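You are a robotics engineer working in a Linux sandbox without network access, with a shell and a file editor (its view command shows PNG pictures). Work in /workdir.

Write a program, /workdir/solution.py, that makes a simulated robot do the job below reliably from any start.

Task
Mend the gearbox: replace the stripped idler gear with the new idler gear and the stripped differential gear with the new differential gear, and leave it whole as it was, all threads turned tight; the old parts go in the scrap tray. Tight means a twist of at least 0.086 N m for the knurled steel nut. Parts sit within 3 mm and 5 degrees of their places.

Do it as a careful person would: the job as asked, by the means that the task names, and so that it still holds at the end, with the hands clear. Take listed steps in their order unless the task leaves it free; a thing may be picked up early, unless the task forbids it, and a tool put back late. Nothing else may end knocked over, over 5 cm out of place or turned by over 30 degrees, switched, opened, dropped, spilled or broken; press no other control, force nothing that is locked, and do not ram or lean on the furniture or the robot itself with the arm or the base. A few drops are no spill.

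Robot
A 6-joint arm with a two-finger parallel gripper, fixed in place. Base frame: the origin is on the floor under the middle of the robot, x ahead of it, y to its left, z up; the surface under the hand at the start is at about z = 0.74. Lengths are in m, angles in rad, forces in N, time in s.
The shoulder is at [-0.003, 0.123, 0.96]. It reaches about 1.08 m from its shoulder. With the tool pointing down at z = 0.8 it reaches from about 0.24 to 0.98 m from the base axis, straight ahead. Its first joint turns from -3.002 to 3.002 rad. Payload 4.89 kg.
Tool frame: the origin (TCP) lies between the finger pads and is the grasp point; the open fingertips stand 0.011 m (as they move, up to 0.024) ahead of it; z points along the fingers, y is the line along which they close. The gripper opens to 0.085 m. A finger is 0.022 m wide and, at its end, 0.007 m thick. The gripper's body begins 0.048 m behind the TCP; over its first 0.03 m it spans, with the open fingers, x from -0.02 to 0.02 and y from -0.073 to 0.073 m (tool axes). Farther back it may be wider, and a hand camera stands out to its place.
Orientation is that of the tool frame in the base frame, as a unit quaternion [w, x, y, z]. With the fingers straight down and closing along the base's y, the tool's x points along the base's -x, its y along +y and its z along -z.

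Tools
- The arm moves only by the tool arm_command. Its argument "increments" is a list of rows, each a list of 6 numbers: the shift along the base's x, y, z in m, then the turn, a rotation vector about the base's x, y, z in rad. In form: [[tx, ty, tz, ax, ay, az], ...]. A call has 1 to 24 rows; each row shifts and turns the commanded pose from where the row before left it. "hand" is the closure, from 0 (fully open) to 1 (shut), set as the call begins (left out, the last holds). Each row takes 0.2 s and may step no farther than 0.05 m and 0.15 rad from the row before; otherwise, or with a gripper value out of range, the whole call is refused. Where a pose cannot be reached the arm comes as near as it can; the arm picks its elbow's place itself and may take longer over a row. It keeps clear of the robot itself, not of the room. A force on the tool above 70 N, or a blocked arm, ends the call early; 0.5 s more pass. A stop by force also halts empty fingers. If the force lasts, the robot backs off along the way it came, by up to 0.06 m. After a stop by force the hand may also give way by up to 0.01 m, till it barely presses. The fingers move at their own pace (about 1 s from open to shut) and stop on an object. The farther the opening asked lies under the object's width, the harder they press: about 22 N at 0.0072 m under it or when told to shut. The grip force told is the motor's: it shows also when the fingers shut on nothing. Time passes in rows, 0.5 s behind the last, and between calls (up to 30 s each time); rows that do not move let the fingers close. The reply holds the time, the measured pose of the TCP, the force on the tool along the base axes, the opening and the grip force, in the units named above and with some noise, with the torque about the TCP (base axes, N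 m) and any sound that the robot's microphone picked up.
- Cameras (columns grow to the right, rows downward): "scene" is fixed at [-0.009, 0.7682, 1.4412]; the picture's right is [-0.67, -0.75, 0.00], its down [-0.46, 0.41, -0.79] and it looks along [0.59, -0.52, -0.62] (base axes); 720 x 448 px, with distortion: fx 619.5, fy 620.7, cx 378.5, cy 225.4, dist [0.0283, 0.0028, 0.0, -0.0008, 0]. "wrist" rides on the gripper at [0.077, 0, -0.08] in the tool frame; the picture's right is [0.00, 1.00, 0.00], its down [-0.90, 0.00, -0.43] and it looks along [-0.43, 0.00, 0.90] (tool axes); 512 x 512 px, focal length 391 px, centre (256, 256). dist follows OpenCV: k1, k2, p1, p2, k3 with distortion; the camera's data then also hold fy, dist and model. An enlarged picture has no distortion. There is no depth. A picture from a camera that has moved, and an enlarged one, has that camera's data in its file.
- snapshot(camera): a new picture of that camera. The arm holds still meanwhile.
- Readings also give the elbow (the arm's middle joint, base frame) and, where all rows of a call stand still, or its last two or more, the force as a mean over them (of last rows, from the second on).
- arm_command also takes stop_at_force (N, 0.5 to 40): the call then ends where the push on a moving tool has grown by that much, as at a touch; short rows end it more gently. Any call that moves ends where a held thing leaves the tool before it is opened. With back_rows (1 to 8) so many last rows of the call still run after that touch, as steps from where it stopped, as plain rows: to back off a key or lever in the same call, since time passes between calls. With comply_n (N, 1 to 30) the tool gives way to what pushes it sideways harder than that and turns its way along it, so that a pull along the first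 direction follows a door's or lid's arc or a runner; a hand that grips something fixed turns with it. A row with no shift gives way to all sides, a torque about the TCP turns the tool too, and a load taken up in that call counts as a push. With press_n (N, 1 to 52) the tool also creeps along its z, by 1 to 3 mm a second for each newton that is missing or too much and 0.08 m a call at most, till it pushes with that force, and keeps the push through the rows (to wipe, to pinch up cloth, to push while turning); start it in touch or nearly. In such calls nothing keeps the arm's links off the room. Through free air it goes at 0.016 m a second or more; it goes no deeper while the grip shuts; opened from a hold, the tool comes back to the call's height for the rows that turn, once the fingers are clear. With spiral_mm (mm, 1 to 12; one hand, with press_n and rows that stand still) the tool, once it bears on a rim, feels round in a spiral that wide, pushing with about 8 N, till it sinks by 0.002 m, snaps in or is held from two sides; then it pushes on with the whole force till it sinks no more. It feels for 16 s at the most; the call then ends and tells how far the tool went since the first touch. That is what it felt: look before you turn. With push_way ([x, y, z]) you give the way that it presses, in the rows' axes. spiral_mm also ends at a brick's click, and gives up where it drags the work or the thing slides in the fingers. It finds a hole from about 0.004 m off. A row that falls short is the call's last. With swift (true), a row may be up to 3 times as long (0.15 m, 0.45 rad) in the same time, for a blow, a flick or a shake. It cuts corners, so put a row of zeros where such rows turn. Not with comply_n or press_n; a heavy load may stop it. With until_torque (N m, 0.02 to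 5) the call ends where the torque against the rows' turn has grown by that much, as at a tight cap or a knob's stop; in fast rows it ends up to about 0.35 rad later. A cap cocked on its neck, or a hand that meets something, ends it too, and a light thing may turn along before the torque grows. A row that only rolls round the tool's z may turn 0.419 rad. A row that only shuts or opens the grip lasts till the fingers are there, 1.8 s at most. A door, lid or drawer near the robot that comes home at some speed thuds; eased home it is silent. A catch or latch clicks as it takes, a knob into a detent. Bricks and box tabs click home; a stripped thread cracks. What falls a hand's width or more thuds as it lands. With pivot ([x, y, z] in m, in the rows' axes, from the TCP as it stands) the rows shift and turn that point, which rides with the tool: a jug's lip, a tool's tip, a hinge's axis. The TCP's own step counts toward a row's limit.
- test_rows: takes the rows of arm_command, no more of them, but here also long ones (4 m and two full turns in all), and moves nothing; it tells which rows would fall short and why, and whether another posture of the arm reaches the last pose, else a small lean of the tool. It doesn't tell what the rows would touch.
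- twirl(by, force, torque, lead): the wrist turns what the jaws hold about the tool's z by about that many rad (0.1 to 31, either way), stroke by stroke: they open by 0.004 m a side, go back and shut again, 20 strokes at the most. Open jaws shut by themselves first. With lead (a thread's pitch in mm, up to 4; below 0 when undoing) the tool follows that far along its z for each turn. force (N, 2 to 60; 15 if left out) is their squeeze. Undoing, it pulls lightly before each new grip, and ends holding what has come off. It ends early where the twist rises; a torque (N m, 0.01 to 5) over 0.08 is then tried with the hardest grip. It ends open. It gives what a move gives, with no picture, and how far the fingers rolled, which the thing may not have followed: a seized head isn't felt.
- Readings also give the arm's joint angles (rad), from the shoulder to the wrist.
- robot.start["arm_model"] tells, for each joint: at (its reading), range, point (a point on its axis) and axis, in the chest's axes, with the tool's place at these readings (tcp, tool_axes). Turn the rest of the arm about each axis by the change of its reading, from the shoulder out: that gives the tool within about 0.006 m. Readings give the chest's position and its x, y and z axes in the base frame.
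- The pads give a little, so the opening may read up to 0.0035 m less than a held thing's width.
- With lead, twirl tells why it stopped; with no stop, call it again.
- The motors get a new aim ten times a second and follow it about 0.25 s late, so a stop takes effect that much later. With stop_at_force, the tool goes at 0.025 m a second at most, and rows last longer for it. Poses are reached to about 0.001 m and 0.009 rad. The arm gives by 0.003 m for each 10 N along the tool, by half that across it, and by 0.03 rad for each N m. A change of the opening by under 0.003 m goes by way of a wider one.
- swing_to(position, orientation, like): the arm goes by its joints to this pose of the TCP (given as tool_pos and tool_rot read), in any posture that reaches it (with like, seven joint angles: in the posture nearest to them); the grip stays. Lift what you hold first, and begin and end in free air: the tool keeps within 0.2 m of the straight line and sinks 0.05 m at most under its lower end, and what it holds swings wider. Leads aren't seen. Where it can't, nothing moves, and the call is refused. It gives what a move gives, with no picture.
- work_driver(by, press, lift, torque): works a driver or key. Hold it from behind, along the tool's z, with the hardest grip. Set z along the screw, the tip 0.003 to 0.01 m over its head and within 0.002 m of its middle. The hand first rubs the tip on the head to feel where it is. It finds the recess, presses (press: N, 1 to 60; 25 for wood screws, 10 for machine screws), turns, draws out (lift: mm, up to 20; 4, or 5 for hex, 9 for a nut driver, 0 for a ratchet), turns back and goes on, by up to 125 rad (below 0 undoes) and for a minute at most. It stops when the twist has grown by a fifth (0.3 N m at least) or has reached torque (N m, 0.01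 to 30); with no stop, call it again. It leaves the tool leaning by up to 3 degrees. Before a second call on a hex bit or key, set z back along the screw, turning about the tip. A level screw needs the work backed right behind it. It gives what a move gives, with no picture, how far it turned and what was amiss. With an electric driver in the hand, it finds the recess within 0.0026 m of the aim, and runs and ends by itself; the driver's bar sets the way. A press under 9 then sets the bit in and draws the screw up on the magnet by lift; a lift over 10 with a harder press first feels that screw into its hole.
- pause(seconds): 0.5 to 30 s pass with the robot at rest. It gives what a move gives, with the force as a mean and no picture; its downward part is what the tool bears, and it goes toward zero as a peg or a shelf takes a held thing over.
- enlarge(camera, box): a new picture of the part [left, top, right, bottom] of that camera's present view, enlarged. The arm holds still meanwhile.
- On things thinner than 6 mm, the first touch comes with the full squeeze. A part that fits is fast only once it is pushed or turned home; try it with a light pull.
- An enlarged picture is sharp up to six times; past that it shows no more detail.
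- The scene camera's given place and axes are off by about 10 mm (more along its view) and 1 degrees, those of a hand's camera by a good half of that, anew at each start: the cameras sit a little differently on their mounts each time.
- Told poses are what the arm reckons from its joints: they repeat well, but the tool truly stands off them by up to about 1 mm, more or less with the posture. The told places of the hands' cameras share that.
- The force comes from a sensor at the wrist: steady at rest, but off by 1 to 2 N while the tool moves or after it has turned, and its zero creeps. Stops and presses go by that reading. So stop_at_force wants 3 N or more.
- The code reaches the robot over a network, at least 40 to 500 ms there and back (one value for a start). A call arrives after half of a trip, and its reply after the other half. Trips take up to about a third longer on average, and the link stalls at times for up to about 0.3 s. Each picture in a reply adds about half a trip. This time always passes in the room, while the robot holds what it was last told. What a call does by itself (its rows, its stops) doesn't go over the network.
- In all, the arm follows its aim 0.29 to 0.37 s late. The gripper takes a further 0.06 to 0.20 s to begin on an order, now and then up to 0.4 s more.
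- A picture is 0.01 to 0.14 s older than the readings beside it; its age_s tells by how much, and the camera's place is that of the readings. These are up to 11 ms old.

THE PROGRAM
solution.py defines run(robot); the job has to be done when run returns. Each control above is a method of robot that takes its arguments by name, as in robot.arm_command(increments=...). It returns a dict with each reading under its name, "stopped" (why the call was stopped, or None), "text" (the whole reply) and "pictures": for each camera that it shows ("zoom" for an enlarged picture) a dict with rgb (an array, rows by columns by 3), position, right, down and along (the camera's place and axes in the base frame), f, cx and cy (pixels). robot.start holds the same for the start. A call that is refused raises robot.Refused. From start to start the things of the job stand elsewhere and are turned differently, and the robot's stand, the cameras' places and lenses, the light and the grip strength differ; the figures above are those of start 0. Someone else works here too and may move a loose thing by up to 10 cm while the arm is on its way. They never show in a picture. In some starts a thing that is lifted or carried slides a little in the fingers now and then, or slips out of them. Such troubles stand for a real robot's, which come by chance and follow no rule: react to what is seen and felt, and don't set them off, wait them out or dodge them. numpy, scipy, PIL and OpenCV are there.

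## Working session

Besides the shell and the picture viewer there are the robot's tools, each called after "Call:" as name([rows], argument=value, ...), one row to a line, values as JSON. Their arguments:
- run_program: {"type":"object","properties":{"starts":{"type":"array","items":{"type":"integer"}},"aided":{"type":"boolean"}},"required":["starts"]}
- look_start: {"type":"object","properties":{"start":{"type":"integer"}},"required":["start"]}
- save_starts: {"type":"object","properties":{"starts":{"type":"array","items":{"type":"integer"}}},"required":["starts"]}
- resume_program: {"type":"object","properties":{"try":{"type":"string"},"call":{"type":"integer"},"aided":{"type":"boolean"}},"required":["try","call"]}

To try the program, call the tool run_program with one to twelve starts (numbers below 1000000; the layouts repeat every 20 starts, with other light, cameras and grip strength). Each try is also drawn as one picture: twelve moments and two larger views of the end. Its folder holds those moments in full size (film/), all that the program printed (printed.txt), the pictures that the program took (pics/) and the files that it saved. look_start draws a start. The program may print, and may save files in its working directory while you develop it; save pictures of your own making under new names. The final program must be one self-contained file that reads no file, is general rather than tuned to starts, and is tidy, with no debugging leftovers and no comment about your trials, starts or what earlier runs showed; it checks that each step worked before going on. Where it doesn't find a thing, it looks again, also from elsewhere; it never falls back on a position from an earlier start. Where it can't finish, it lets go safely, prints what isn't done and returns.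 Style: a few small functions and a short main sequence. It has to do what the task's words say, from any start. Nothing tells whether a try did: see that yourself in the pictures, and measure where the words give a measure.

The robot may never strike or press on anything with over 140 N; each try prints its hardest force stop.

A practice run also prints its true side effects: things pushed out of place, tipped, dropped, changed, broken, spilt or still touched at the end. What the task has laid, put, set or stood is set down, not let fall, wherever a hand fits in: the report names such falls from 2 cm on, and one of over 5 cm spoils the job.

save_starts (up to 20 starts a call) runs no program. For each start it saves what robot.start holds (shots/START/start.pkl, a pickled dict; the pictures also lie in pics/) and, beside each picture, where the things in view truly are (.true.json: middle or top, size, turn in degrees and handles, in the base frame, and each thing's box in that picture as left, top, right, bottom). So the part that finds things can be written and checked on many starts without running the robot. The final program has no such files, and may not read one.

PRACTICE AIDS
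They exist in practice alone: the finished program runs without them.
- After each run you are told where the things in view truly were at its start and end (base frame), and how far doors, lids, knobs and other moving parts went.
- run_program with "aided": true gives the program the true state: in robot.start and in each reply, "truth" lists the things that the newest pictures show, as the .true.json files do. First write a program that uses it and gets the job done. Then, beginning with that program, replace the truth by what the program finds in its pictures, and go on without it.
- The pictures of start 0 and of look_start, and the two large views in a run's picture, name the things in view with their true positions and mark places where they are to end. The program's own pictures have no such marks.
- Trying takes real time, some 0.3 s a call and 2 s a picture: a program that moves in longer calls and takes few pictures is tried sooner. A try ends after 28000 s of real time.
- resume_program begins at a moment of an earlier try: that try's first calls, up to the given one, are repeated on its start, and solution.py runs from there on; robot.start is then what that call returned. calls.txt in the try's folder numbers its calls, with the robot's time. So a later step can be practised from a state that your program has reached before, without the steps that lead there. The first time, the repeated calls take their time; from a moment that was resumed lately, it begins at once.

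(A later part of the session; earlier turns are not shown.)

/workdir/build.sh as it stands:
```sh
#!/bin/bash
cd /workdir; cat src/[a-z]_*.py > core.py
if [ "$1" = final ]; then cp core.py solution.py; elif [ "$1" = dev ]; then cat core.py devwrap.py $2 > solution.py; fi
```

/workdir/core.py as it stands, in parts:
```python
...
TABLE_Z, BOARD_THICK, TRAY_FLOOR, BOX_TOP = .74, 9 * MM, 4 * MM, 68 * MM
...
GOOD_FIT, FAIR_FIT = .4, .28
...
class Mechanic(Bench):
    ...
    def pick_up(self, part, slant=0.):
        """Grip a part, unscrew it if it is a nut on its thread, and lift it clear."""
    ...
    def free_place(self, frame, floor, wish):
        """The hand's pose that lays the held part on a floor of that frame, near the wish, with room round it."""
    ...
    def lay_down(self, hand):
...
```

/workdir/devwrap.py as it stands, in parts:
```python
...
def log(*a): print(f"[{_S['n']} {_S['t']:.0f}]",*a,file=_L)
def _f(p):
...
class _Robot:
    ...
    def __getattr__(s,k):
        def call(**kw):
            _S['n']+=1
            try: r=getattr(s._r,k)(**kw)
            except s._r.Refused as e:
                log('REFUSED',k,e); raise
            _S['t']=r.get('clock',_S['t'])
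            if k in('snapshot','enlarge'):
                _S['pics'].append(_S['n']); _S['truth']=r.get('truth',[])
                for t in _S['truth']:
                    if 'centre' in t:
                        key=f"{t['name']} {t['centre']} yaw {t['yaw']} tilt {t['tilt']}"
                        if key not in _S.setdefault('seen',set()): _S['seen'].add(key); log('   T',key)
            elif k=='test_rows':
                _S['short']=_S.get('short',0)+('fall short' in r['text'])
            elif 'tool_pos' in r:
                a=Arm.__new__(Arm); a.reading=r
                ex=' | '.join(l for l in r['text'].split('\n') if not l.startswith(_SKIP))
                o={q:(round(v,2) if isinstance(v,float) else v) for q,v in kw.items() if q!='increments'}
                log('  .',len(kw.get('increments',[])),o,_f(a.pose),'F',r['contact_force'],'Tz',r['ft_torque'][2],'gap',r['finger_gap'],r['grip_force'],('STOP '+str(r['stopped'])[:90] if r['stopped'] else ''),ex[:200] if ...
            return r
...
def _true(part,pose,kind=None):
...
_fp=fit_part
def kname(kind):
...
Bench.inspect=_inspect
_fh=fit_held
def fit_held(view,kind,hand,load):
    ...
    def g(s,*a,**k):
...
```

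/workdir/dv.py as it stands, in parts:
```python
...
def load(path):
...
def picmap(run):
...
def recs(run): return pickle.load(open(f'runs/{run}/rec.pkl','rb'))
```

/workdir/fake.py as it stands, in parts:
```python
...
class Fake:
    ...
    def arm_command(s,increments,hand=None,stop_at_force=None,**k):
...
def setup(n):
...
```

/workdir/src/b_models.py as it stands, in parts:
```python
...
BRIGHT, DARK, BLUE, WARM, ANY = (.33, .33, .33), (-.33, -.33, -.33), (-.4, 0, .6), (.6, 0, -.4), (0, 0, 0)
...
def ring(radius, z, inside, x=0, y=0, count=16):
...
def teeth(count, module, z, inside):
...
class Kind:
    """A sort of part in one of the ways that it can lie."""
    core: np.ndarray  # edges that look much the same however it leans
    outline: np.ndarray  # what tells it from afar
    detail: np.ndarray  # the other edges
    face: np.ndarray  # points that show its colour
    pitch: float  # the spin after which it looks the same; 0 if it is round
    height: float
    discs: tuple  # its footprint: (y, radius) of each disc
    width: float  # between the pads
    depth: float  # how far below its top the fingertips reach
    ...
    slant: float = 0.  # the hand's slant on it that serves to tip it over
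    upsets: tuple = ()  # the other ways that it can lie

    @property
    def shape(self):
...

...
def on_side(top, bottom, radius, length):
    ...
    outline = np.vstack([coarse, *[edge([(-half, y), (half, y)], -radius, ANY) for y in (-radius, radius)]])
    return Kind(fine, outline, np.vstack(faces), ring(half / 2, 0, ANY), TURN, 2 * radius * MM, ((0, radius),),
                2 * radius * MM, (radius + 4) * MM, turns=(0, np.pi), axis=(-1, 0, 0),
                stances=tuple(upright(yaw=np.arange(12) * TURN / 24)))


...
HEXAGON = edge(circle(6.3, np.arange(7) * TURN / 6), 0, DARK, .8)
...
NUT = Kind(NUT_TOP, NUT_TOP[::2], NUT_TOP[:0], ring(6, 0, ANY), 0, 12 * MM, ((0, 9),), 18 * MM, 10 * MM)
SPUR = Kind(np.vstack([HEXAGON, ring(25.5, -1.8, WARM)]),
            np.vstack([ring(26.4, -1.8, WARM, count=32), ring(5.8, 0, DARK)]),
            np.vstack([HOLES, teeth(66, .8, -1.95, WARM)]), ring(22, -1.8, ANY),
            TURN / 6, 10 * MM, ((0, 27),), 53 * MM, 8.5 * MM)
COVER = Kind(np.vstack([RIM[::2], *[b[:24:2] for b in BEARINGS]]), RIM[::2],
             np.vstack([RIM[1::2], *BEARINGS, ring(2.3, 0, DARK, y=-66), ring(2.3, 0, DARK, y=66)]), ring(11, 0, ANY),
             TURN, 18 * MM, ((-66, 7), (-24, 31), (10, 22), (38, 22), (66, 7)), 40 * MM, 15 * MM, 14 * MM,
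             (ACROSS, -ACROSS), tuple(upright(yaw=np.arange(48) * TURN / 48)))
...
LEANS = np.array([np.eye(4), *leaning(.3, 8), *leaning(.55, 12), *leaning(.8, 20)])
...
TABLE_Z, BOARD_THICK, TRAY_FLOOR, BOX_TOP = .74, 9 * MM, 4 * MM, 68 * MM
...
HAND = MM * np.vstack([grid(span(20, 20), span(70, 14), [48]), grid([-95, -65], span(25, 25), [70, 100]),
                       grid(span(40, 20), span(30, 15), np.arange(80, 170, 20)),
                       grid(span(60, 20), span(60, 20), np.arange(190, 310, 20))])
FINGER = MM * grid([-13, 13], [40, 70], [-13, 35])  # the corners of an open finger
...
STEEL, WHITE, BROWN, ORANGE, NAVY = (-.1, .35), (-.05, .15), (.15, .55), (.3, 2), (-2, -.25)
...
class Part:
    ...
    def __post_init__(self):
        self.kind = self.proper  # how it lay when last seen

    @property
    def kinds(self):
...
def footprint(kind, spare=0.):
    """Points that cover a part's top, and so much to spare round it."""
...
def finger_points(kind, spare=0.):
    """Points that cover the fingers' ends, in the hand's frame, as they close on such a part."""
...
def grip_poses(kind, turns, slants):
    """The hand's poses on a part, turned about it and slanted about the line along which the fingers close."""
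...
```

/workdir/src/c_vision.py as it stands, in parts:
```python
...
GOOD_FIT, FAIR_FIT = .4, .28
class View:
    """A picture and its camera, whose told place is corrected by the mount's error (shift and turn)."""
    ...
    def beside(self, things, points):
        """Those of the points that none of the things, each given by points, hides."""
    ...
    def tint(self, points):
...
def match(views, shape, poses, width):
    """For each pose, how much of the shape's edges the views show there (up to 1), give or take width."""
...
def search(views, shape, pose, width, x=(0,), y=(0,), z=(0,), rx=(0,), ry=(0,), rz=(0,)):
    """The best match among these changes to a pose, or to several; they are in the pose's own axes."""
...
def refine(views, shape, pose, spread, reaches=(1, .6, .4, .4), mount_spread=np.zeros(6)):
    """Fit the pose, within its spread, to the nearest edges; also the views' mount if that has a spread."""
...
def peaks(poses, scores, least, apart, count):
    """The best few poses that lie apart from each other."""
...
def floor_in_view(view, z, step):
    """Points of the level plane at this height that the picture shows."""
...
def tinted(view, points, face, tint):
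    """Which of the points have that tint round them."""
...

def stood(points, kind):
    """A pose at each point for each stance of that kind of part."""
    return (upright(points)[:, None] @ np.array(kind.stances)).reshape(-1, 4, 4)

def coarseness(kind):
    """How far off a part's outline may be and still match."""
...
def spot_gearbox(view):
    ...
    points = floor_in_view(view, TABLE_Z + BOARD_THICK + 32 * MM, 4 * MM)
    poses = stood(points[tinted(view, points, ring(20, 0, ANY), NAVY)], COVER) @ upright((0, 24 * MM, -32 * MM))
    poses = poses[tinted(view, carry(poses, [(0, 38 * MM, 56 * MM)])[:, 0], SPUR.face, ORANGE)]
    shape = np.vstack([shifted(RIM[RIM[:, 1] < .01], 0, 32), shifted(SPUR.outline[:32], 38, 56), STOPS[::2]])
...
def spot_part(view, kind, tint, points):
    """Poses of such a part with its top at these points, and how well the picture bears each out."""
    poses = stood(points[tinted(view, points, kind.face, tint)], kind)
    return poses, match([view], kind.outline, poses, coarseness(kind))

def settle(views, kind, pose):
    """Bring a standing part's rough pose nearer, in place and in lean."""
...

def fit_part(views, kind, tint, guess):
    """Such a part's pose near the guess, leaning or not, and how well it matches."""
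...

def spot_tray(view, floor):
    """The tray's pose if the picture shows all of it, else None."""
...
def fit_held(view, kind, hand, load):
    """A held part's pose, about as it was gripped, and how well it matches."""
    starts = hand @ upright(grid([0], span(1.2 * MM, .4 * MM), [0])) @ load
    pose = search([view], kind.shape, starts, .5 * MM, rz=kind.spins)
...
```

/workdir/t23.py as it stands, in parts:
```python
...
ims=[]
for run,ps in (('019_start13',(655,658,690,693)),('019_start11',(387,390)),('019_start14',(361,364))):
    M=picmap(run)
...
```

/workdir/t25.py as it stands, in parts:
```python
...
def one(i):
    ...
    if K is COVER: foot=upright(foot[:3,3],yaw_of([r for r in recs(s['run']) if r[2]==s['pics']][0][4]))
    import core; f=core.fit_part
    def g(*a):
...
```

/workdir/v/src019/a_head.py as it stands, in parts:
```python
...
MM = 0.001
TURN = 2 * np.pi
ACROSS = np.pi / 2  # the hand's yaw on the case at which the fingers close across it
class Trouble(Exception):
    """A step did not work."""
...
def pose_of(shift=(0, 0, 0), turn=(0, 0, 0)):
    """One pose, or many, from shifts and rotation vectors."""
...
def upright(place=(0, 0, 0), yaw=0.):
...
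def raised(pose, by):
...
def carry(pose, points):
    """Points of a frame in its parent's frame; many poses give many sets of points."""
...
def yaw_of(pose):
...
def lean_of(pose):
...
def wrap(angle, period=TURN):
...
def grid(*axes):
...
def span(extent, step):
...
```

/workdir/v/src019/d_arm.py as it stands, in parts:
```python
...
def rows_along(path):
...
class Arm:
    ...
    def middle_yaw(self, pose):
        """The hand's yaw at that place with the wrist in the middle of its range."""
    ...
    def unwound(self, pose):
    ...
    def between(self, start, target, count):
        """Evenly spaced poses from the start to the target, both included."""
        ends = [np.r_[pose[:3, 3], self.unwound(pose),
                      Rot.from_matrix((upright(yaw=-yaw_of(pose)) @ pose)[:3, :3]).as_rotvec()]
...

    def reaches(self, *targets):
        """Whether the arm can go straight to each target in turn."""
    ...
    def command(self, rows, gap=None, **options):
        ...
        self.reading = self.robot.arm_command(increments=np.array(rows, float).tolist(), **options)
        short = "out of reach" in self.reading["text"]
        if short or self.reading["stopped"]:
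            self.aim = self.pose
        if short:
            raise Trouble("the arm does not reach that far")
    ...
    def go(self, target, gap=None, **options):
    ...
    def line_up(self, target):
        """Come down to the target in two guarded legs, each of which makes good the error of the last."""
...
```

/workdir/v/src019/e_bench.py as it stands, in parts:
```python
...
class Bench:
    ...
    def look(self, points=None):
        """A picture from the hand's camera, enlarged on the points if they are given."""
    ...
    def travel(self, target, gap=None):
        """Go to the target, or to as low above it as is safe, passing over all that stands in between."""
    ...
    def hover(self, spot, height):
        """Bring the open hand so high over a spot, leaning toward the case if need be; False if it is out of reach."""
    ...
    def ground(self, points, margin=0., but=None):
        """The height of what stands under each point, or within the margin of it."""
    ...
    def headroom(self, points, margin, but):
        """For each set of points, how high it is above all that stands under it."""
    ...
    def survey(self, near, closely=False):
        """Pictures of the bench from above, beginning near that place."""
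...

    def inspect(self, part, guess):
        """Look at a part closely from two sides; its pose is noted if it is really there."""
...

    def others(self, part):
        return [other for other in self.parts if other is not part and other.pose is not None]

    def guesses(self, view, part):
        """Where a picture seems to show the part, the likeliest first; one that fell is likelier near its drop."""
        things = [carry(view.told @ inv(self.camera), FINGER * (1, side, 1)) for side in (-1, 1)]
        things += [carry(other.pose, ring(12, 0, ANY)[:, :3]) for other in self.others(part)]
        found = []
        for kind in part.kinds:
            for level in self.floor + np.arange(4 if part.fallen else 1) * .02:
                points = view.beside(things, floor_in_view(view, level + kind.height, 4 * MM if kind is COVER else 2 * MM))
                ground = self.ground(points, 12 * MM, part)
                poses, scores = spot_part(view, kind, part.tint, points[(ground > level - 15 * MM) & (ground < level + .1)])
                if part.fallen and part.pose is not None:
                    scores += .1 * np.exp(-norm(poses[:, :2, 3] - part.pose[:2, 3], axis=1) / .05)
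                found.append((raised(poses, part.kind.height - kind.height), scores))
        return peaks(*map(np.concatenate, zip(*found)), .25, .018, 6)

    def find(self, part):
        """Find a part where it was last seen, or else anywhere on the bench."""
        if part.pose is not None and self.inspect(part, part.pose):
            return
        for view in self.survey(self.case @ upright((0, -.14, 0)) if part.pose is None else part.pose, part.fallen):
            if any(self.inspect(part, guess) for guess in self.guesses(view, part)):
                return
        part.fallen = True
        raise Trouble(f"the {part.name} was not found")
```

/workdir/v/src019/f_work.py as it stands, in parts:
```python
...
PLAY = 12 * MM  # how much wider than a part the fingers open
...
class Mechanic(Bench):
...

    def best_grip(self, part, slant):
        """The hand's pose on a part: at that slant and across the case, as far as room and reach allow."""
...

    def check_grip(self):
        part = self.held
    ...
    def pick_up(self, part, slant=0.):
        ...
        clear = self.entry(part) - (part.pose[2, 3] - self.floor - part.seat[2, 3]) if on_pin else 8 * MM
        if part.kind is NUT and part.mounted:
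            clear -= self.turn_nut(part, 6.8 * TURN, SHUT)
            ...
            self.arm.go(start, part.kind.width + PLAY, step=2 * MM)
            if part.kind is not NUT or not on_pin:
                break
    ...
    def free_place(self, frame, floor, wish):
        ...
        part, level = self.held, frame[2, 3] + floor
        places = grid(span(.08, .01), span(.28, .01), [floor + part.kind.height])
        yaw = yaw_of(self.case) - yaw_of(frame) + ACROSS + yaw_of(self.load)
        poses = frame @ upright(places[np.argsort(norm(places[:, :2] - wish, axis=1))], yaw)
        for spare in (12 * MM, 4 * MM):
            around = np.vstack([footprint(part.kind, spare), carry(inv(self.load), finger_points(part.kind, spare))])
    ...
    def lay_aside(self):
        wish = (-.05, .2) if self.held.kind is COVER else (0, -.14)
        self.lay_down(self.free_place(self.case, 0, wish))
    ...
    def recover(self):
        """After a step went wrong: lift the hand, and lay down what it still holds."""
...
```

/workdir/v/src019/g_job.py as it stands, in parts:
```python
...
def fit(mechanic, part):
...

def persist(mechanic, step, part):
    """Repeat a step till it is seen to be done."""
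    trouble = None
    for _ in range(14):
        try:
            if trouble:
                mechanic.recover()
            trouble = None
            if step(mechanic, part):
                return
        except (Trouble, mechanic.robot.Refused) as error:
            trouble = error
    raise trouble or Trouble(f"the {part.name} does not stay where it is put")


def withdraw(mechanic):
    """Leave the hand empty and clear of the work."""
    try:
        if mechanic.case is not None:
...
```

```bash
cd /workdir && python3 - <<'E'
def sub(f,a,b):
    s=open(f).read(); assert s.count(a)==1,(f,a,s.count(a)); open(f,'w').write(s.replace(a,b))
def cut(f,a,b,new):
    s=open(f).read(); i=s.index(a); j=s.index(b,i) if b else len(s); open(f,'w').write(s[:i]+new+s[j:])
A,B,C,D,E,F,G=('src/'+n for n in('a_head.py','b_models.py','c_vision.py','d_arm.py','e_bench.py','f_work.py','g_job.py'))
# models
sub(B,'''    upsets: tuple = ()  # the other ways that it can lie
''','''    upsets: tuple = ()  # the other ways that it can lie
    regrips: tuple = ()  # the same, as it is when gripped in another way
''')
sub(B,'''    return Kind(fine, outline, np.vstack(faces), ring(half / 2, 0, ANY), TURN, 2 * radius * MM, ((0, radius),),
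                2 * radius * MM, (radius + 4) * MM, turns=(0, np.pi), axis=(-1, 0, 0),
                stances=tuple(upright(yaw=np.arange(12) * TURN / 24)))
''','''    kind = Kind(fine, outline, np.vstack(faces), ring(half / 2, 0, ANY), TURN, 2 * radius * MM, ((0, radius),),
                2 * radius * MM, (radius + 4) * MM, turns=(0, np.pi), axis=(-1, 0, 0),
                stances=tuple(upright(yaw=np.arange(12) * TURN / 24)))
    return replace(kind, regrips=(replace(kind, width=length * MM, depth=11 * MM, turns=(ACROSS, -ACROSS)),))
''')
sub(B,'''        self.kind = self.proper  # how it lay when last seen
''','''        self.kind = self.proper  # how it lay when last seen
        self.tried = []  # the hand's poses that gave no hold on it
''')
# vision
cut(C,'def settle','def spot_tray','''def rough_poses(views, kind, tint, start):
    """A few likely poses of a part that may lie some way from the start, and may lean."""
    wide = span(21 * MM, 3 * MM)
    points = start[:3, 3] + grid(wide, wide, wide)
    points = points[np.all([tinted(view, points, kind.face, tint) for view in views], 0)]
    poses = stood(points, kind.stances if kind.axis[0] else LEANS @ upright(yaw=yaw_of(start)))
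    return peaks(poses, match(views, kind.outline, poses, coarseness(kind)), .2, 6 * MM, 3)


def settle(views, kind, pose):
    """Bring a standing part's rough pose nearer, in place and in lean."""
    for step, lean in ((1.5 * MM, .06), (.5 * MM, .02)):
        near, leans = span(3 * step, step), span(5 * lean, lean)
        pose = search(views, kind.core, pose, .7 * step, near, near, 1.5 * near)
        pose = search(views, kind.outline, pose, MM, rx=leans, ry=leans, rz=kind.spins if kind is COVER else (0,))
    return pose


def fit_standing(views, kind, start, rough):
    """Fits of a part that stands level or leans; its hub counts as much as all its teeth."""
    wide = span(12 * MM, 1.2 * MM)
    level = search(views, kind.core, start, 1.2 * MM, wide, wide, span(12 * MM, 2 * MM))
    for pose in [level] + [settle(views, kind, pose) for pose in [level] + rough]:
        pose, _ = refine(views, kind.core, pose, (.003, .003, .003, .01, .01, .1), (1.5, 1, .6))
        pose = search(views, kind.shape, pose, .5 * MM, rz=span(min(kind.pitch / 2, .55), .01))
        pose, score = refine(views, kind.shape, pose, (.002, .002, .002, .1, .1, .1 * bool(kind.pitch)))
        yield pose, (score + match(views, kind.core, pose[None], .3 * MM)[0]) / 2


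def fit_lying(views, kind, start, rough):
    wide, near = span(8 * MM, MM), span(MM, .5 * MM)
    for turn in np.arange(4) * TURN / 4:
        pose = search(views, kind.shape[::3], (rough + [start])[0], .8 * MM, wide, wide, 2 * wide,
                      rz=turn + span(.13, .13))
        pose = search(views, kind.shape, pose, .4 * MM, near, near, 2 * near, rz=span(.12, .04))
        pose, score = refine(views, kind.shape, pose, (.002, .002, .002, 0, .05, .1))
        yield search(views, kind.detail, pose, .3 * MM, rz=(0, np.pi)), 1.7 * score  # ribs match less than edges


def fit_part(views, part, guess):
    """The ways that a part may lie near the guess, the likeliest first: how well each matches, its kind and pose."""
    fits = []
    for kind in part.kinds:
        start = upright(guess[:3, 3] + (0, 0, kind.height - part.kind.height), yaw_of(guess))
        rough = rough_poses(views, kind, part.tint, start) if part.fallen else []
        for pose, score in (fit_lying if kind.axis[0] else fit_standing)(views, kind, start, rough):
            shade = np.median([view.tint(carry(pose, kind.face[:, :3])) for view in views])
            if part.tint[0] < shade < part.tint[1] and lean_of(pose) < 1:
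                fits.append((score, kind, pose))
    return sorted(fits, key=lambda fit: -fit[0])


''')
sub(C,'''def stood(points, kind):
    """A pose at each point for each stance of that kind of part."""
    return (upright(points)[:, None] @ np.array(kind.stances)).reshape(-1, 4, 4)''','''def stood(points, stances):
    """A pose at each point for each stance."""
    return (upright(points)[:, None] @ np.array(stances)).reshape(-1, 4, 4)''')
sub(C,'''    poses = stood(points[tinted(view, points, ring(20, 0, ANY), NAVY)], COVER) @ upright((0, 24 * MM, -32 * MM))
''','''    points = points[tinted(view, points, ring(20, 0, ANY), NAVY)]
    poses = stood(points, COVER.stances) @ upright((0, 24 * MM, -32 * MM))
''')
sub(C,"stood(points[tinted(view, points, kind.face, tint)], kind)","stood(points[tinted(view, points, kind.face, tint)], kind.stances)")
sub(C,"span(1.2 * MM, .4 * MM), [0])) @ load","span(1.2 * MM, .4 * MM), span(2 * MM, .5 * MM))) @ load")
s=open(C).read(); open(C,'w').write(s.rstrip()+'\n\n')
# arm
cut(D,'        ends = [np.r_','    def reaches','''        ends = [np.r_[pose[:3, 3], Rot.from_matrix((pose @ upright(yaw=-yaw_of(pose)))[:3, :3]).as_rotvec(),
                      self.unwound(pose)] for pose in (start, target)]
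        way = np.linspace(*ends, count + 1)
        return pose_of(way[:, :3], way[:, 3:6]) @ upright(yaw=way[:, 6])

''')
sub(D,'''        short = "out of reach" in self.reading["text"]
''','''        short = "out of reach" in self.reading["text"]
        if short:
            self.reading = self.robot.arm_command(increments=rows_along(self.between(self.pose, self.aim, 24)).tolist())
''')
s=open(D).read(); open(D,'w').write(s.rstrip()+'\n\n')
# bench
cut(E,'    def inspect','    def others','''    def inspect(self, part, guess, turn=0.):
        """Look at a part closely from two sides; its pose is noted if it is really there."""
        views, yaws = [], yaw_of(self.case) + turn + np.array([-.7, .7])
        for yaw in sorted(yaws, key=lambda yaw: abs(wrap(yaw - yaw_of(self.arm.aim)))):
            if not self.hover(upright(guess[:3, 3], yaw), .125 if part.kind is COVER else .08):
                return False
            views.append(self.look(carry(guess, footprint(part.kind, 12 * MM * part.fallen))))
        for score, kind, pose in fit_part(views, part, guess):
            if score > GOOD_FIT and self.is_possible(part, carry(pose, [(0, 0, -kind.height / 2)])):
                if lean_of(pose) < (.17 if part.proper is NUT else .06):
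                    pose = upright(pose[:3, 3], yaw_of(pose))
                part.kind, part.pose, part.fallen = kind, pose, False
                return True
        return False

    def is_possible(self, part, middle):
        """Whether a part's middle can be there: on its own pin, or else not inside another thing."""
        on_pin = norm(carry(inv(self.case @ part.seat), middle)[0, :2]) < 3 * MM
        return on_pin or self.headroom(middle, 0, part) > 0

''')
cut(E,'    def guesses',None,'''    def guesses(self, view, part):
        """Where a picture seems to show the part, the likeliest first; one that fell is likelier near its drop."""
        things = [carry(view.told @ inv(self.camera), FINGER * (1, side, 1)) for side in (-1, 1)]
        things += [carry(other.pose, ring(12, 0, ANY)[:, :3]) for other in self.others(part)]
        found = []
        for kind in part.kinds:
            for level in self.floor + np.arange(4 if part.fallen else 1) * .02:
                points = view.beside(things, floor_in_view(view, level + kind.height, (4 if kind is COVER else 2) * MM))
                rise = self.ground(points, 12 * MM, part) - level
                poses, scores = spot_part(view, kind, part.tint, points[(rise > -15 * MM) & (rise < .1)])
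                if part.fallen and part.pose is not None:
                    scores += .1 * np.exp(-norm(poses[:, :2, 3] - part.pose[:2, 3], axis=1) / .05)
                found.append((raised(poses, part.kind.height - kind.height), scores))
        return peaks(*map(np.concatenate, zip(*found)), .25, .022, 4)

    def find(self, part):
        """Find a part where it was last seen, or else anywhere on the bench."""
        if part.pose is not None and self.inspect(part, part.pose):
            return
        for view in self.survey(self.case @ upright((0, -.14, 0)) if part.pose is None else part.pose, part.fallen):
            guesses = self.guesses(view, part)
            looks = [(guess, 0) for guess in guesses]
            if part.fallen:  # it may lean away from the camera
                looks += [(guess, turn) for guess in guesses[:1] for turn in (-1.4, 1.4)]
            if any(self.inspect(part, *look) for look in looks):
                return
        part.fallen = True
        raise Trouble(f"the {part.name} was not found")

''')
# work
cut(F,'    def best_grip','    def check_grip','''    def grips(self, part, kind, slant):
        """The hand's poses on a part and their costs; the best has that slant, is across the case and has room."""
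        turns, slants = grid(kind.turns, np.unique([slant, *span(.5, .25)])).T
        hands = part.pose @ grip_poses(kind, turns, slants)
        points = carry(hands, np.vstack([finger_points(kind), HAND[HAND[:, 2] < .11]]))
        room = sum(weight * np.minimum(self.headroom(points, margin, part), MM)
                   for weight, margin in ((1, 0), (.4, 3 * MM)))
        wrist = np.abs(self.arm.unwound(hands) - self.arm.middle_yaw(hands))
        tried = sum(norm(hands - hand, axis=(1, 2)) < .4 for hand in part.tried)
        costs = (np.abs(wrap(yaw_of(hands) - yaw_of(self.case) - ACROSS)) + 5 * np.abs(hands[:, 2, 1]) - room / MM
                 + 20 * np.maximum(wrist - 2.3, 0) + 12 * np.abs(slants - slant) + 4 * kind.axis[0] * np.cos(turns)
                 + 12 * tried + 8 * (kind is not part.kind))
        return [(cost, kind, hand) for cost, hand in zip(costs, hands)]

    def reach_for(self, part, slant=0.):
        """Bring the open fingers down round a part."""
        grips = [grip for kind in (part.kind, *part.kind.regrips) for grip in self.grips(part, kind, slant)]
        for _, part.kind, hand in sorted(grips, key=lambda grip: grip[0]):
            if self.arm.reaches(raised(hand, .08), hand):
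                break
        else:
            raise Trouble(f"the {part.name} is out of reach")
        part.tried.append(hand)
        above = hand @ upright((0, 0, part.kind.depth + 3 * MM))
        self.travel(raised(above, .02), part.kind.width + PLAY)
        self.arm.line_up(above)
        self.arm.aim = self.arm.pose
        self.arm.go(hand, step=2.5 * MM, stop_at_force=4)
        part.tried.clear()

''')
sub(F,"        if part.kind is NUT and part.mounted:","        if part.proper is NUT and part.mounted:")
sub(F,"            if part.kind is not NUT or not on_pin:","            if part.proper is not NUT or not on_pin:")
sub(F,"places = grid(span(.08, .01), span(.28, .01), [floor + part.kind.height])","places = grid(span(.1, .01), span(.28, .01), [floor + part.kind.height])")
sub(F,"for spare in (12 * MM, 4 * MM):","for spare in (9 * MM, 4 * MM):")
sub(F,"wish = (-.05, .2) if self.held.kind is COVER else (0, -.14)","wish = (.1, 0) if self.held.kind is COVER else (0, -.14)")
s=open(F).read(); open(F,'w').write(s.rstrip()+'\n\n')
cut(G,'def persist','def withdraw','''def persist(mechanic, step, part):
    """Repeat a step till it is seen to be done, or till the same trouble has come four times."""
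    troubles = [None]
    for _ in range(16):
        try:
            if troubles[-1]:
                mechanic.recover()
            if step(mechanic, part):
                return
            troubles.append(None)
        except (Trouble, mechanic.robot.Refused) as trouble:
            troubles.append(str(trouble))
            if troubles.count(str(trouble)) == 4:
                raise
    raise Trouble(troubles[-1] or f"the {part.name} does not stay where it is put")


''')
E
python3 - <<'E'
s=open('/workdir/devwrap.py').read()
a=s.index('def fit_part'); b=s.index('_fh=fit_held')
s=s[:a]+'''def fit_part(views,part,guess):
    t=_time.process_time(); fits=_fp(views,part,guess); pics=_S['pics'][-len(views):]; seen=[]
    for score,kind,pose in fits:
        if kind not in seen:
            seen.append(kind); log(' FIT',kname(kind),part.name,pics,f'{score:.2f}',_f(pose),'moved',_f(inv(guess)@pose),_true(part,pose,kind),f'{_time.process_time()-t:.1f}s')
            _S['rec'].append((kname(kind),part.name,pics,views[0].mount,guess,pose,score,_S['truth'],views[0].grey))
    if not fits:
        log(' FIT none',part.name,pics,f'{_time.process_time()-t:.1f}s'); _S['rec'].append(('none',part.name,pics,views[0].mount,guess,guess,0,_S['truth'],views[0].grey))
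    _pk.dump(_S['rec'],open('rec.pkl','wb'))
    return fits
'''+s[b:]
s=s.replace("            _S['n']+=1\n","            _S['n']+=1\n            if _S['t']>3000 or _time.process_time()>600: raise RuntimeError('practice cap')\n")
open('/workdir/devwrap.py','w').write(s)
s=open('/workdir/t25.py').read()
a=s.index("    import core;"); b=s.index("    err=")
s=s[:a]+'''    part=Part(n,K,tint,np.eye(4),0,fallen=True); t=time.time(); fits=fit_part(v,part,raised(foot,K.height)); out=[f'{max([f[0] for f in fits if f[1] is k]+[0]):.2f}' for k in part.kinds]
    sc,k,pose=(fits+[(0,K,foot)])[0]; ax=pose[:3,:3]@k.axis
'''+s[b:]
open('/workdir/t25.py','w').write(s)
E
./build.sh dev; export OMP_NUM_THREADS=1 OPENBLAS_NUM_THREADS=1; python3 fake.py | tail -40; time python3 t25.py
```

```text
13 [ -40.  -140.     7.2] yaw -74 lean 69 None 3.5
1 [ -40.  -140.     7.2] yaw -74 lean 69 0.6478260869565217 None
4 [ -40.  -140.   109.2] yaw -74 lean 69 None None
10 [ -40.  -140.   109.2] yaw -74 lean 0 None None
[[-0.2335  0.9723  0.     -0.0463]
 [-0.9723 -0.2335  0.     -0.1187]
 [ 0.      0.      1.      0.012 ]
 [ 0.      0.      0.      1.    ]]
spur gear [   0. -140.   -2.] 0.0
cover's nut [   0. -140.    0.] -74.0
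cover's nut [   0. -140.    0.] -45.0
2 [  0.  14. 102.] yaw 90 lean 0 None None
5 [100.  14. 102.] yaw 90 lean 0 None None
15 [100.  14.  36.] yaw 90 lean 0 None 6
13 [100.  14.  14.] yaw 90 lean 0 None 3.5
1 [100.  14.  14.] yaw 90 lean 0 0.39075144508670523 None
cover [100.  -0.   6.] 0.0
stripped idler gear [ 60. 242.   6.] 0.0
stripped differential gear [ 60. 192.  20.] 0.0
axis -1.0
2 [  20.  -140.    65.6] yaw 57 lean 0 None None
6 [   5.  -140.   100.6] yaw 22 lean 0 None None
15 [ -40.  -140.   109.2] yaw -83 lean 0 None None
10 [ -40.  -140.   109.2] yaw -83 lean 69 None None
3 [ -40.  -140.    55.2] yaw -83 lean 69 None None
7 [ -40.  -140.    29.2] yaw -83 lean 69 None 6
13 [ -40.  -140.     7.2] yaw -83 lean 69 None 3.5
1 [ -40.  -140.     7.2] yaw -83 lean 69 0.6478260869565217 None
4 [ -40.  -140.   109.2] yaw -83 lean 69 None None
10 [ -40.  -140.   109.2] yaw -83 lean 0 None None
[[ 0.1297  0.9916  0.     -0.0425]
 [-0.9916  0.1297  0.     -0.121 ]
 [ 0.      0.      1.      0.018 ]
 [ 0.      0.      0.      1.    ]]
spur gear [   0. -140.   -2.] 0.0
cover's nut [   0. -140.    0.] -65.0
cover's nut [   0. -140.    0.] -45.0
cover [100.   0.   6.] 0.0
stripped idler gear [ 60. 242.   6.] 0.0
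stripped differential gear [ 60. 192.  20.] 0.0
 0 8_start10  new differen   90 0.05 0.07 0.53 18.3s err [-7  3  0] tilt 90 WRONG <<<<
 9 8_start11  spur gear's    90 0.17 0.18 0.28 15.0s err [ -7 -10 -26] tilt 92 MISS
27 9_start11  stripped dif   47 0.36 0.08 0.27  8.7s err [ 0 -1 -1] tilt 47 LOW
31 9_start14  cover          52 0.16  9.0s err [ 4 -1 -4] tilt 32 MISS
32 9_start17  cover         170 0.37  9.2s err [-1  1  0] tilt 10 MISS
33 9_start19  spur gear's   125 0.00 0.00 0.21  8.9s err [ -7  -7 -28] tilt 89 MISS
40 of 46
real	4m41.315s
user	9m2.346s
sys	0m2.768s
```

```bash
cd /workdir && python3 - <<'E'
C='src/c_vision.py'; s=open(C).read()
s=s.replace('''    wide = span(21 * MM, 3 * MM)
    points = start[:3, 3] + grid(wide, wide, wide)
    points = points[np.all([tinted(view, points, kind.face, tint) for view in views], 0)]
''','''    wide = np.arange(-7, 8) * max(2 * MM, 1.2 * coarseness(kind))
    points = start[:3, 3] + grid(wide, wide, wide)
    points = points[points[:, 2] > TABLE_Z + .75 * kind.height]
    points = points[np.all([tinted(view, points, kind.face, tint) for view in views], 0)]
''')
open(C,'w').write(s)
E
cat > t29.py <<'E'
from dv import *
from multiprocessing import Pool
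import random,time,collections
jobs=[]
for d in sorted(glob.glob('runs/019_*')):
    run=d[5:]; M=picmap(run); R=[r for r in recs(run) if r[0] in('NUT','SPUR','COVER','IDLER','DIFF') and len(r[2])==2 and r[6]>.4 and lean_of(r[5])<.05]
    random.seed(1); R=[r for r in R if 'stripped' in r[1] or random.random()<.4]
    for r in R: jobs.append((run,r[0],r[1],r[2],[M[p] for p in r[2]],r[3],r[4],r[5],r[6],r[8]))
def one(j):
    run,k,name,ps,files,mount,guess,pose,sc,grey=j; K=globals()[k]; v=[View(load(f),mount,grey) for f in files]
    t=time.time(); s,_,p=fit_part(v,Part(name,K,(-9,9),np.eye(4),0),guess)[0]; q=inv(pose)@p
    return name,run,ps,sc,s,norm(q[:3,3])*1e3,np.degrees(lean_of(p)),np.degrees(wrap(yaw_of(q),K.pitch or 1e-9)),time.time()-t
with Pool(2) as p: R=p.map(one,jobs)
for n in sorted({r[0] for r in R}):
    a=np.array([r[3:] for r in R if r[0]==n]); print(n,len(a),'old',a[:,0].min().round(2),np.median(a[:,0]).round(2),'new',a[:,1].min().round(2),np.median(a[:,1]).round(2),'max',np.abs(a[:,2:]).max(0).round(1))
for r in R:
    if r[5]>.5 or r[6]>3: print(r)
E
./build.sh dev; export OMP_NUM_THREADS=1 OPENBLAS_NUM_THREADS=1; time python3 t29.py; python3 t25.py 2 4 9 11 16 18 24 28 44 45
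```

```text
cover 4 old 0.46 0.6 new 0.57 0.65 max [0.  1.2 0.  0.8]
cover's nut 16 old 0.43 0.56 new 0.43 0.55 max [0.1 1.9 0.  0.7]
new differential gear 8 old 0.65 0.74 new 0.68 0.74 max [0.  0.3 0.  0.6]
new idler gear 16 old 0.68 0.73 new 0.68 0.73 max [0.  0.4 0.  0.8]
spur gear 15 old 0.54 0.62 new 0.4 0.6 max [0.1 1.1 0.  0.8]
spur gear's nut 26 old 0.41 0.53 new 0.41 0.53 max [0.1 2.8 0.  0.8]
stripped differential gear 16 old 0.53 0.58 new 0.64 0.68 max [0.  0.5 0.1 0.6]
stripped idler gear 19 old 0.49 0.55 new 0.59 0.65 max [0.1 1.4 0.  0.6]
 2 8_start10  spur gear's    90 0.17 0.19 0.60 15.3s err [ 0  0 -1] tilt 90 
 4 8_start10  spur gear's    90 0.19 0.21 0.67 15.1s err [ 0 -1  0] tilt 90 
 9 8_start11  spur gear's    90 0.18 0.17 0.56 14.7s err [ 0  0 -1] tilt 90 
11 8_start11  spur gear's    90 0.16 0.18 0.48 15.0s err [ 1  0 -1] tilt 90 
16 8_start12  spur gear's    90 0.19 0.17 0.60 13.9s err [ 0 -1  0] tilt 90 
18 8_start12  spur gear's    90 0.18 0.17 0.62 14.1s err [1 0 0] tilt 90 
24 9_start1   cover's nut   180 0.45 0.57 0.15 19.3s err [-1  1  0] tilt 179 
28 9_start13  cover's nut    90 0.20 0.19 0.66 18.2s err [0 0 0] tilt 90 
44 9_start8   cover's nut    90 0.63 0.59 0.67 18.3s err [ 1 -1  0] tilt 90 
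45 9_start8   cover's nut    90 0.22 0.22 0.65 21.2s err [ 1  0 -1] tilt 90 
10 of 10
real	0m36.821s
user	1m4.948s
sys	0m4.636s
```

```bash
cd /workdir && cat > t30.py <<'E'
from dv import *
HA=HEXAGON*np.r_[np.ones(6),0,0,0,1,1,1]
for d in sorted(glob.glob('runs/019_*'))[:7]:
    run=d[5:]; M=picmap(run)
    for r in recs(run):
        if r[0]=='SPUR' and len(r[2])==2 and r[6]>.4:
            v=[View(load(M[p]),r[3],r[8]) for p in r[2]]; p=r[5]
            print(run[4:],r[2],f'z{p[2,3]*1e3-749:.0f}',*[f'{match(v,s,p[None],.0003)[0]:.2f}' for s in (SPUR.shape,SPUR.core,HEXAGON,HA)],'lower',*[f'{match(v,s,(p@upright((0,0,-.0018)))[None],.0003)[0]:.2f}' for s in (HEXAGON,HA)])
E
python3 t30.py
```

```text
start0 [116, 119] z11 0.68 0.56 0.74 0.75 lower 0.46 0.52
start0 [647, 650] z11 0.67 0.56 0.73 0.74 lower 0.49 0.55
start0 [671, 674] z57 0.55 0.40 0.53 0.58 lower 0.18 0.32
start1 [115, 118] z16 0.61 0.59 0.75 0.75 lower 0.29 0.38
start1 [140, 143] z10 0.63 0.56 0.73 0.74 lower 0.55 0.61
start11 [124, 127] z10 0.64 0.57 0.73 0.74 lower 0.50 0.54
start13 [110, 113] z10 0.64 0.57 0.74 0.75 lower 0.38 0.50
start13 [625, 628] z10 0.61 0.56 0.73 0.74 lower 0.39 0.49
start13 [690, 693] z12 0.59 0.19 0.22 0.38 lower 0.76 0.76
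start14 [107, 110] z10 0.68 0.56 0.74 0.75 lower 0.45 0.52
start17 [134, 137] z10 0.60 0.55 0.73 0.74 lower 0.32 0.42
```

```bash
cd /workdir && python3 - <<'E'
C='src/e_bench.py'; s=open(C).read()
s=s.replace('''        for score, kind, pose in fit_part(views, part, guess):
            if score > GOOD_FIT and''','''        expected = guess is part.pose and not part.fallen
        for score, kind, pose in fit_part(views, part, guess):
            if score > (FAIR_FIT if expected else GOOD_FIT) and''').replace("and self.is_possible(part, carry(pose, [(0, 0, -kind.height / 2)])):","and self.is_possible(part, kind, pose):")
s=s.replace('''    def is_possible(self, part, middle):
        """Whether a part's middle can be there: on its own pin, or else not inside another thing."""
''','''    def is_possible(self, part, kind, pose):
        """Whether a part can lie so: on its own pin, or else with its middle not inside another thing."""
        middle = carry(pose, [(0, 0, -kind.height / 2)])
''')
open(C,'w').write(s)
E
./build.sh dev; python3 fake.py | tail -3; awk 'length>120' core.py; python3 -m pyflakes core.py 2>/dev/null; cat > t31.py <<'E'
# smoke test of find/inspect/guesses on recorded pictures
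import fake
from dv import *
r,m=fake.setup(1); run='019_start1'; M=picmap(run); R=[x for x in recs(run) if x[2]==[460,463]][0]
m.mount,m.grey=R[3],R[8]; r.verbose=False; q=[460,463]*9
m.look=lambda pts=None: View(load(M[q.pop(0)]),m.mount,m.grey)
p=m.parts[6]; p.mounted=False; p.fallen=True; p.pose=R[4]; m.find(p); print(p.kind.axis,lean_of(p.pose)); r.width=.05; r.verbose=True
m.pick_up(p); m.lay_down(m.free_place(m.tray, TRAY_FLOOR, (0,-.02)))
p.fallen=True; print([g[:3,3] for g in m.guesses(m.look(),p)])
E
python3 t31.py
```

```text
cover [100.   0.   6.] 0.0
stripped idler gear [ 60. 242.   6.] 0.0
stripped differential gear [ 60. 192.  20.] 0.0
(0, 0, -1) 0.7270238236626583
11 [111.5 -16.  110.6] yaw 115 lean 28 0.2751445086705203 None
12 [111.5 -16.   55.9] yaw 115 lean 28 None 6
3 [111.5 -16.   50.9] yaw 115 lean 28 None 6
8 [110.9  -8.5  36.7] yaw 115 lean 28 None 4
1 [110.9  -8.5  36.7] yaw 115 lean 28 1.0 None
6 [110.9  -8.5  44.7] yaw 115 lean 28 None 6
3 [110.9  -8.5  85.1] yaw 115 lean 28 None None
4 [ 93.1  63.5 101.8] yaw 106 lean 13 None None
2 [ 90.5  73.8 103.5] yaw 105 lean 11 None None
3 [ 82.9 104.7 101.3] yaw 101 lean 5 None None
5 [ 60.  197.3  74.5] yaw 90 lean 14 None None
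6 [ 60.  197.3  52.5] yaw 90 lean 14 None 6
13 [ 60.  197.3  30.5] yaw 90 lean 14 None 3.5
1 [ 60.  197.3  30.5] yaw 90 lean 14 0.2751445086705203 None
[array([0.6521, 0.271 , 0.777 ]), array([0.6741, 0.2657, 0.777 ]), array([0.6681, 0.2917, 0.777 ]), array([0.6861, 0.235 , 0.777 ])]
```

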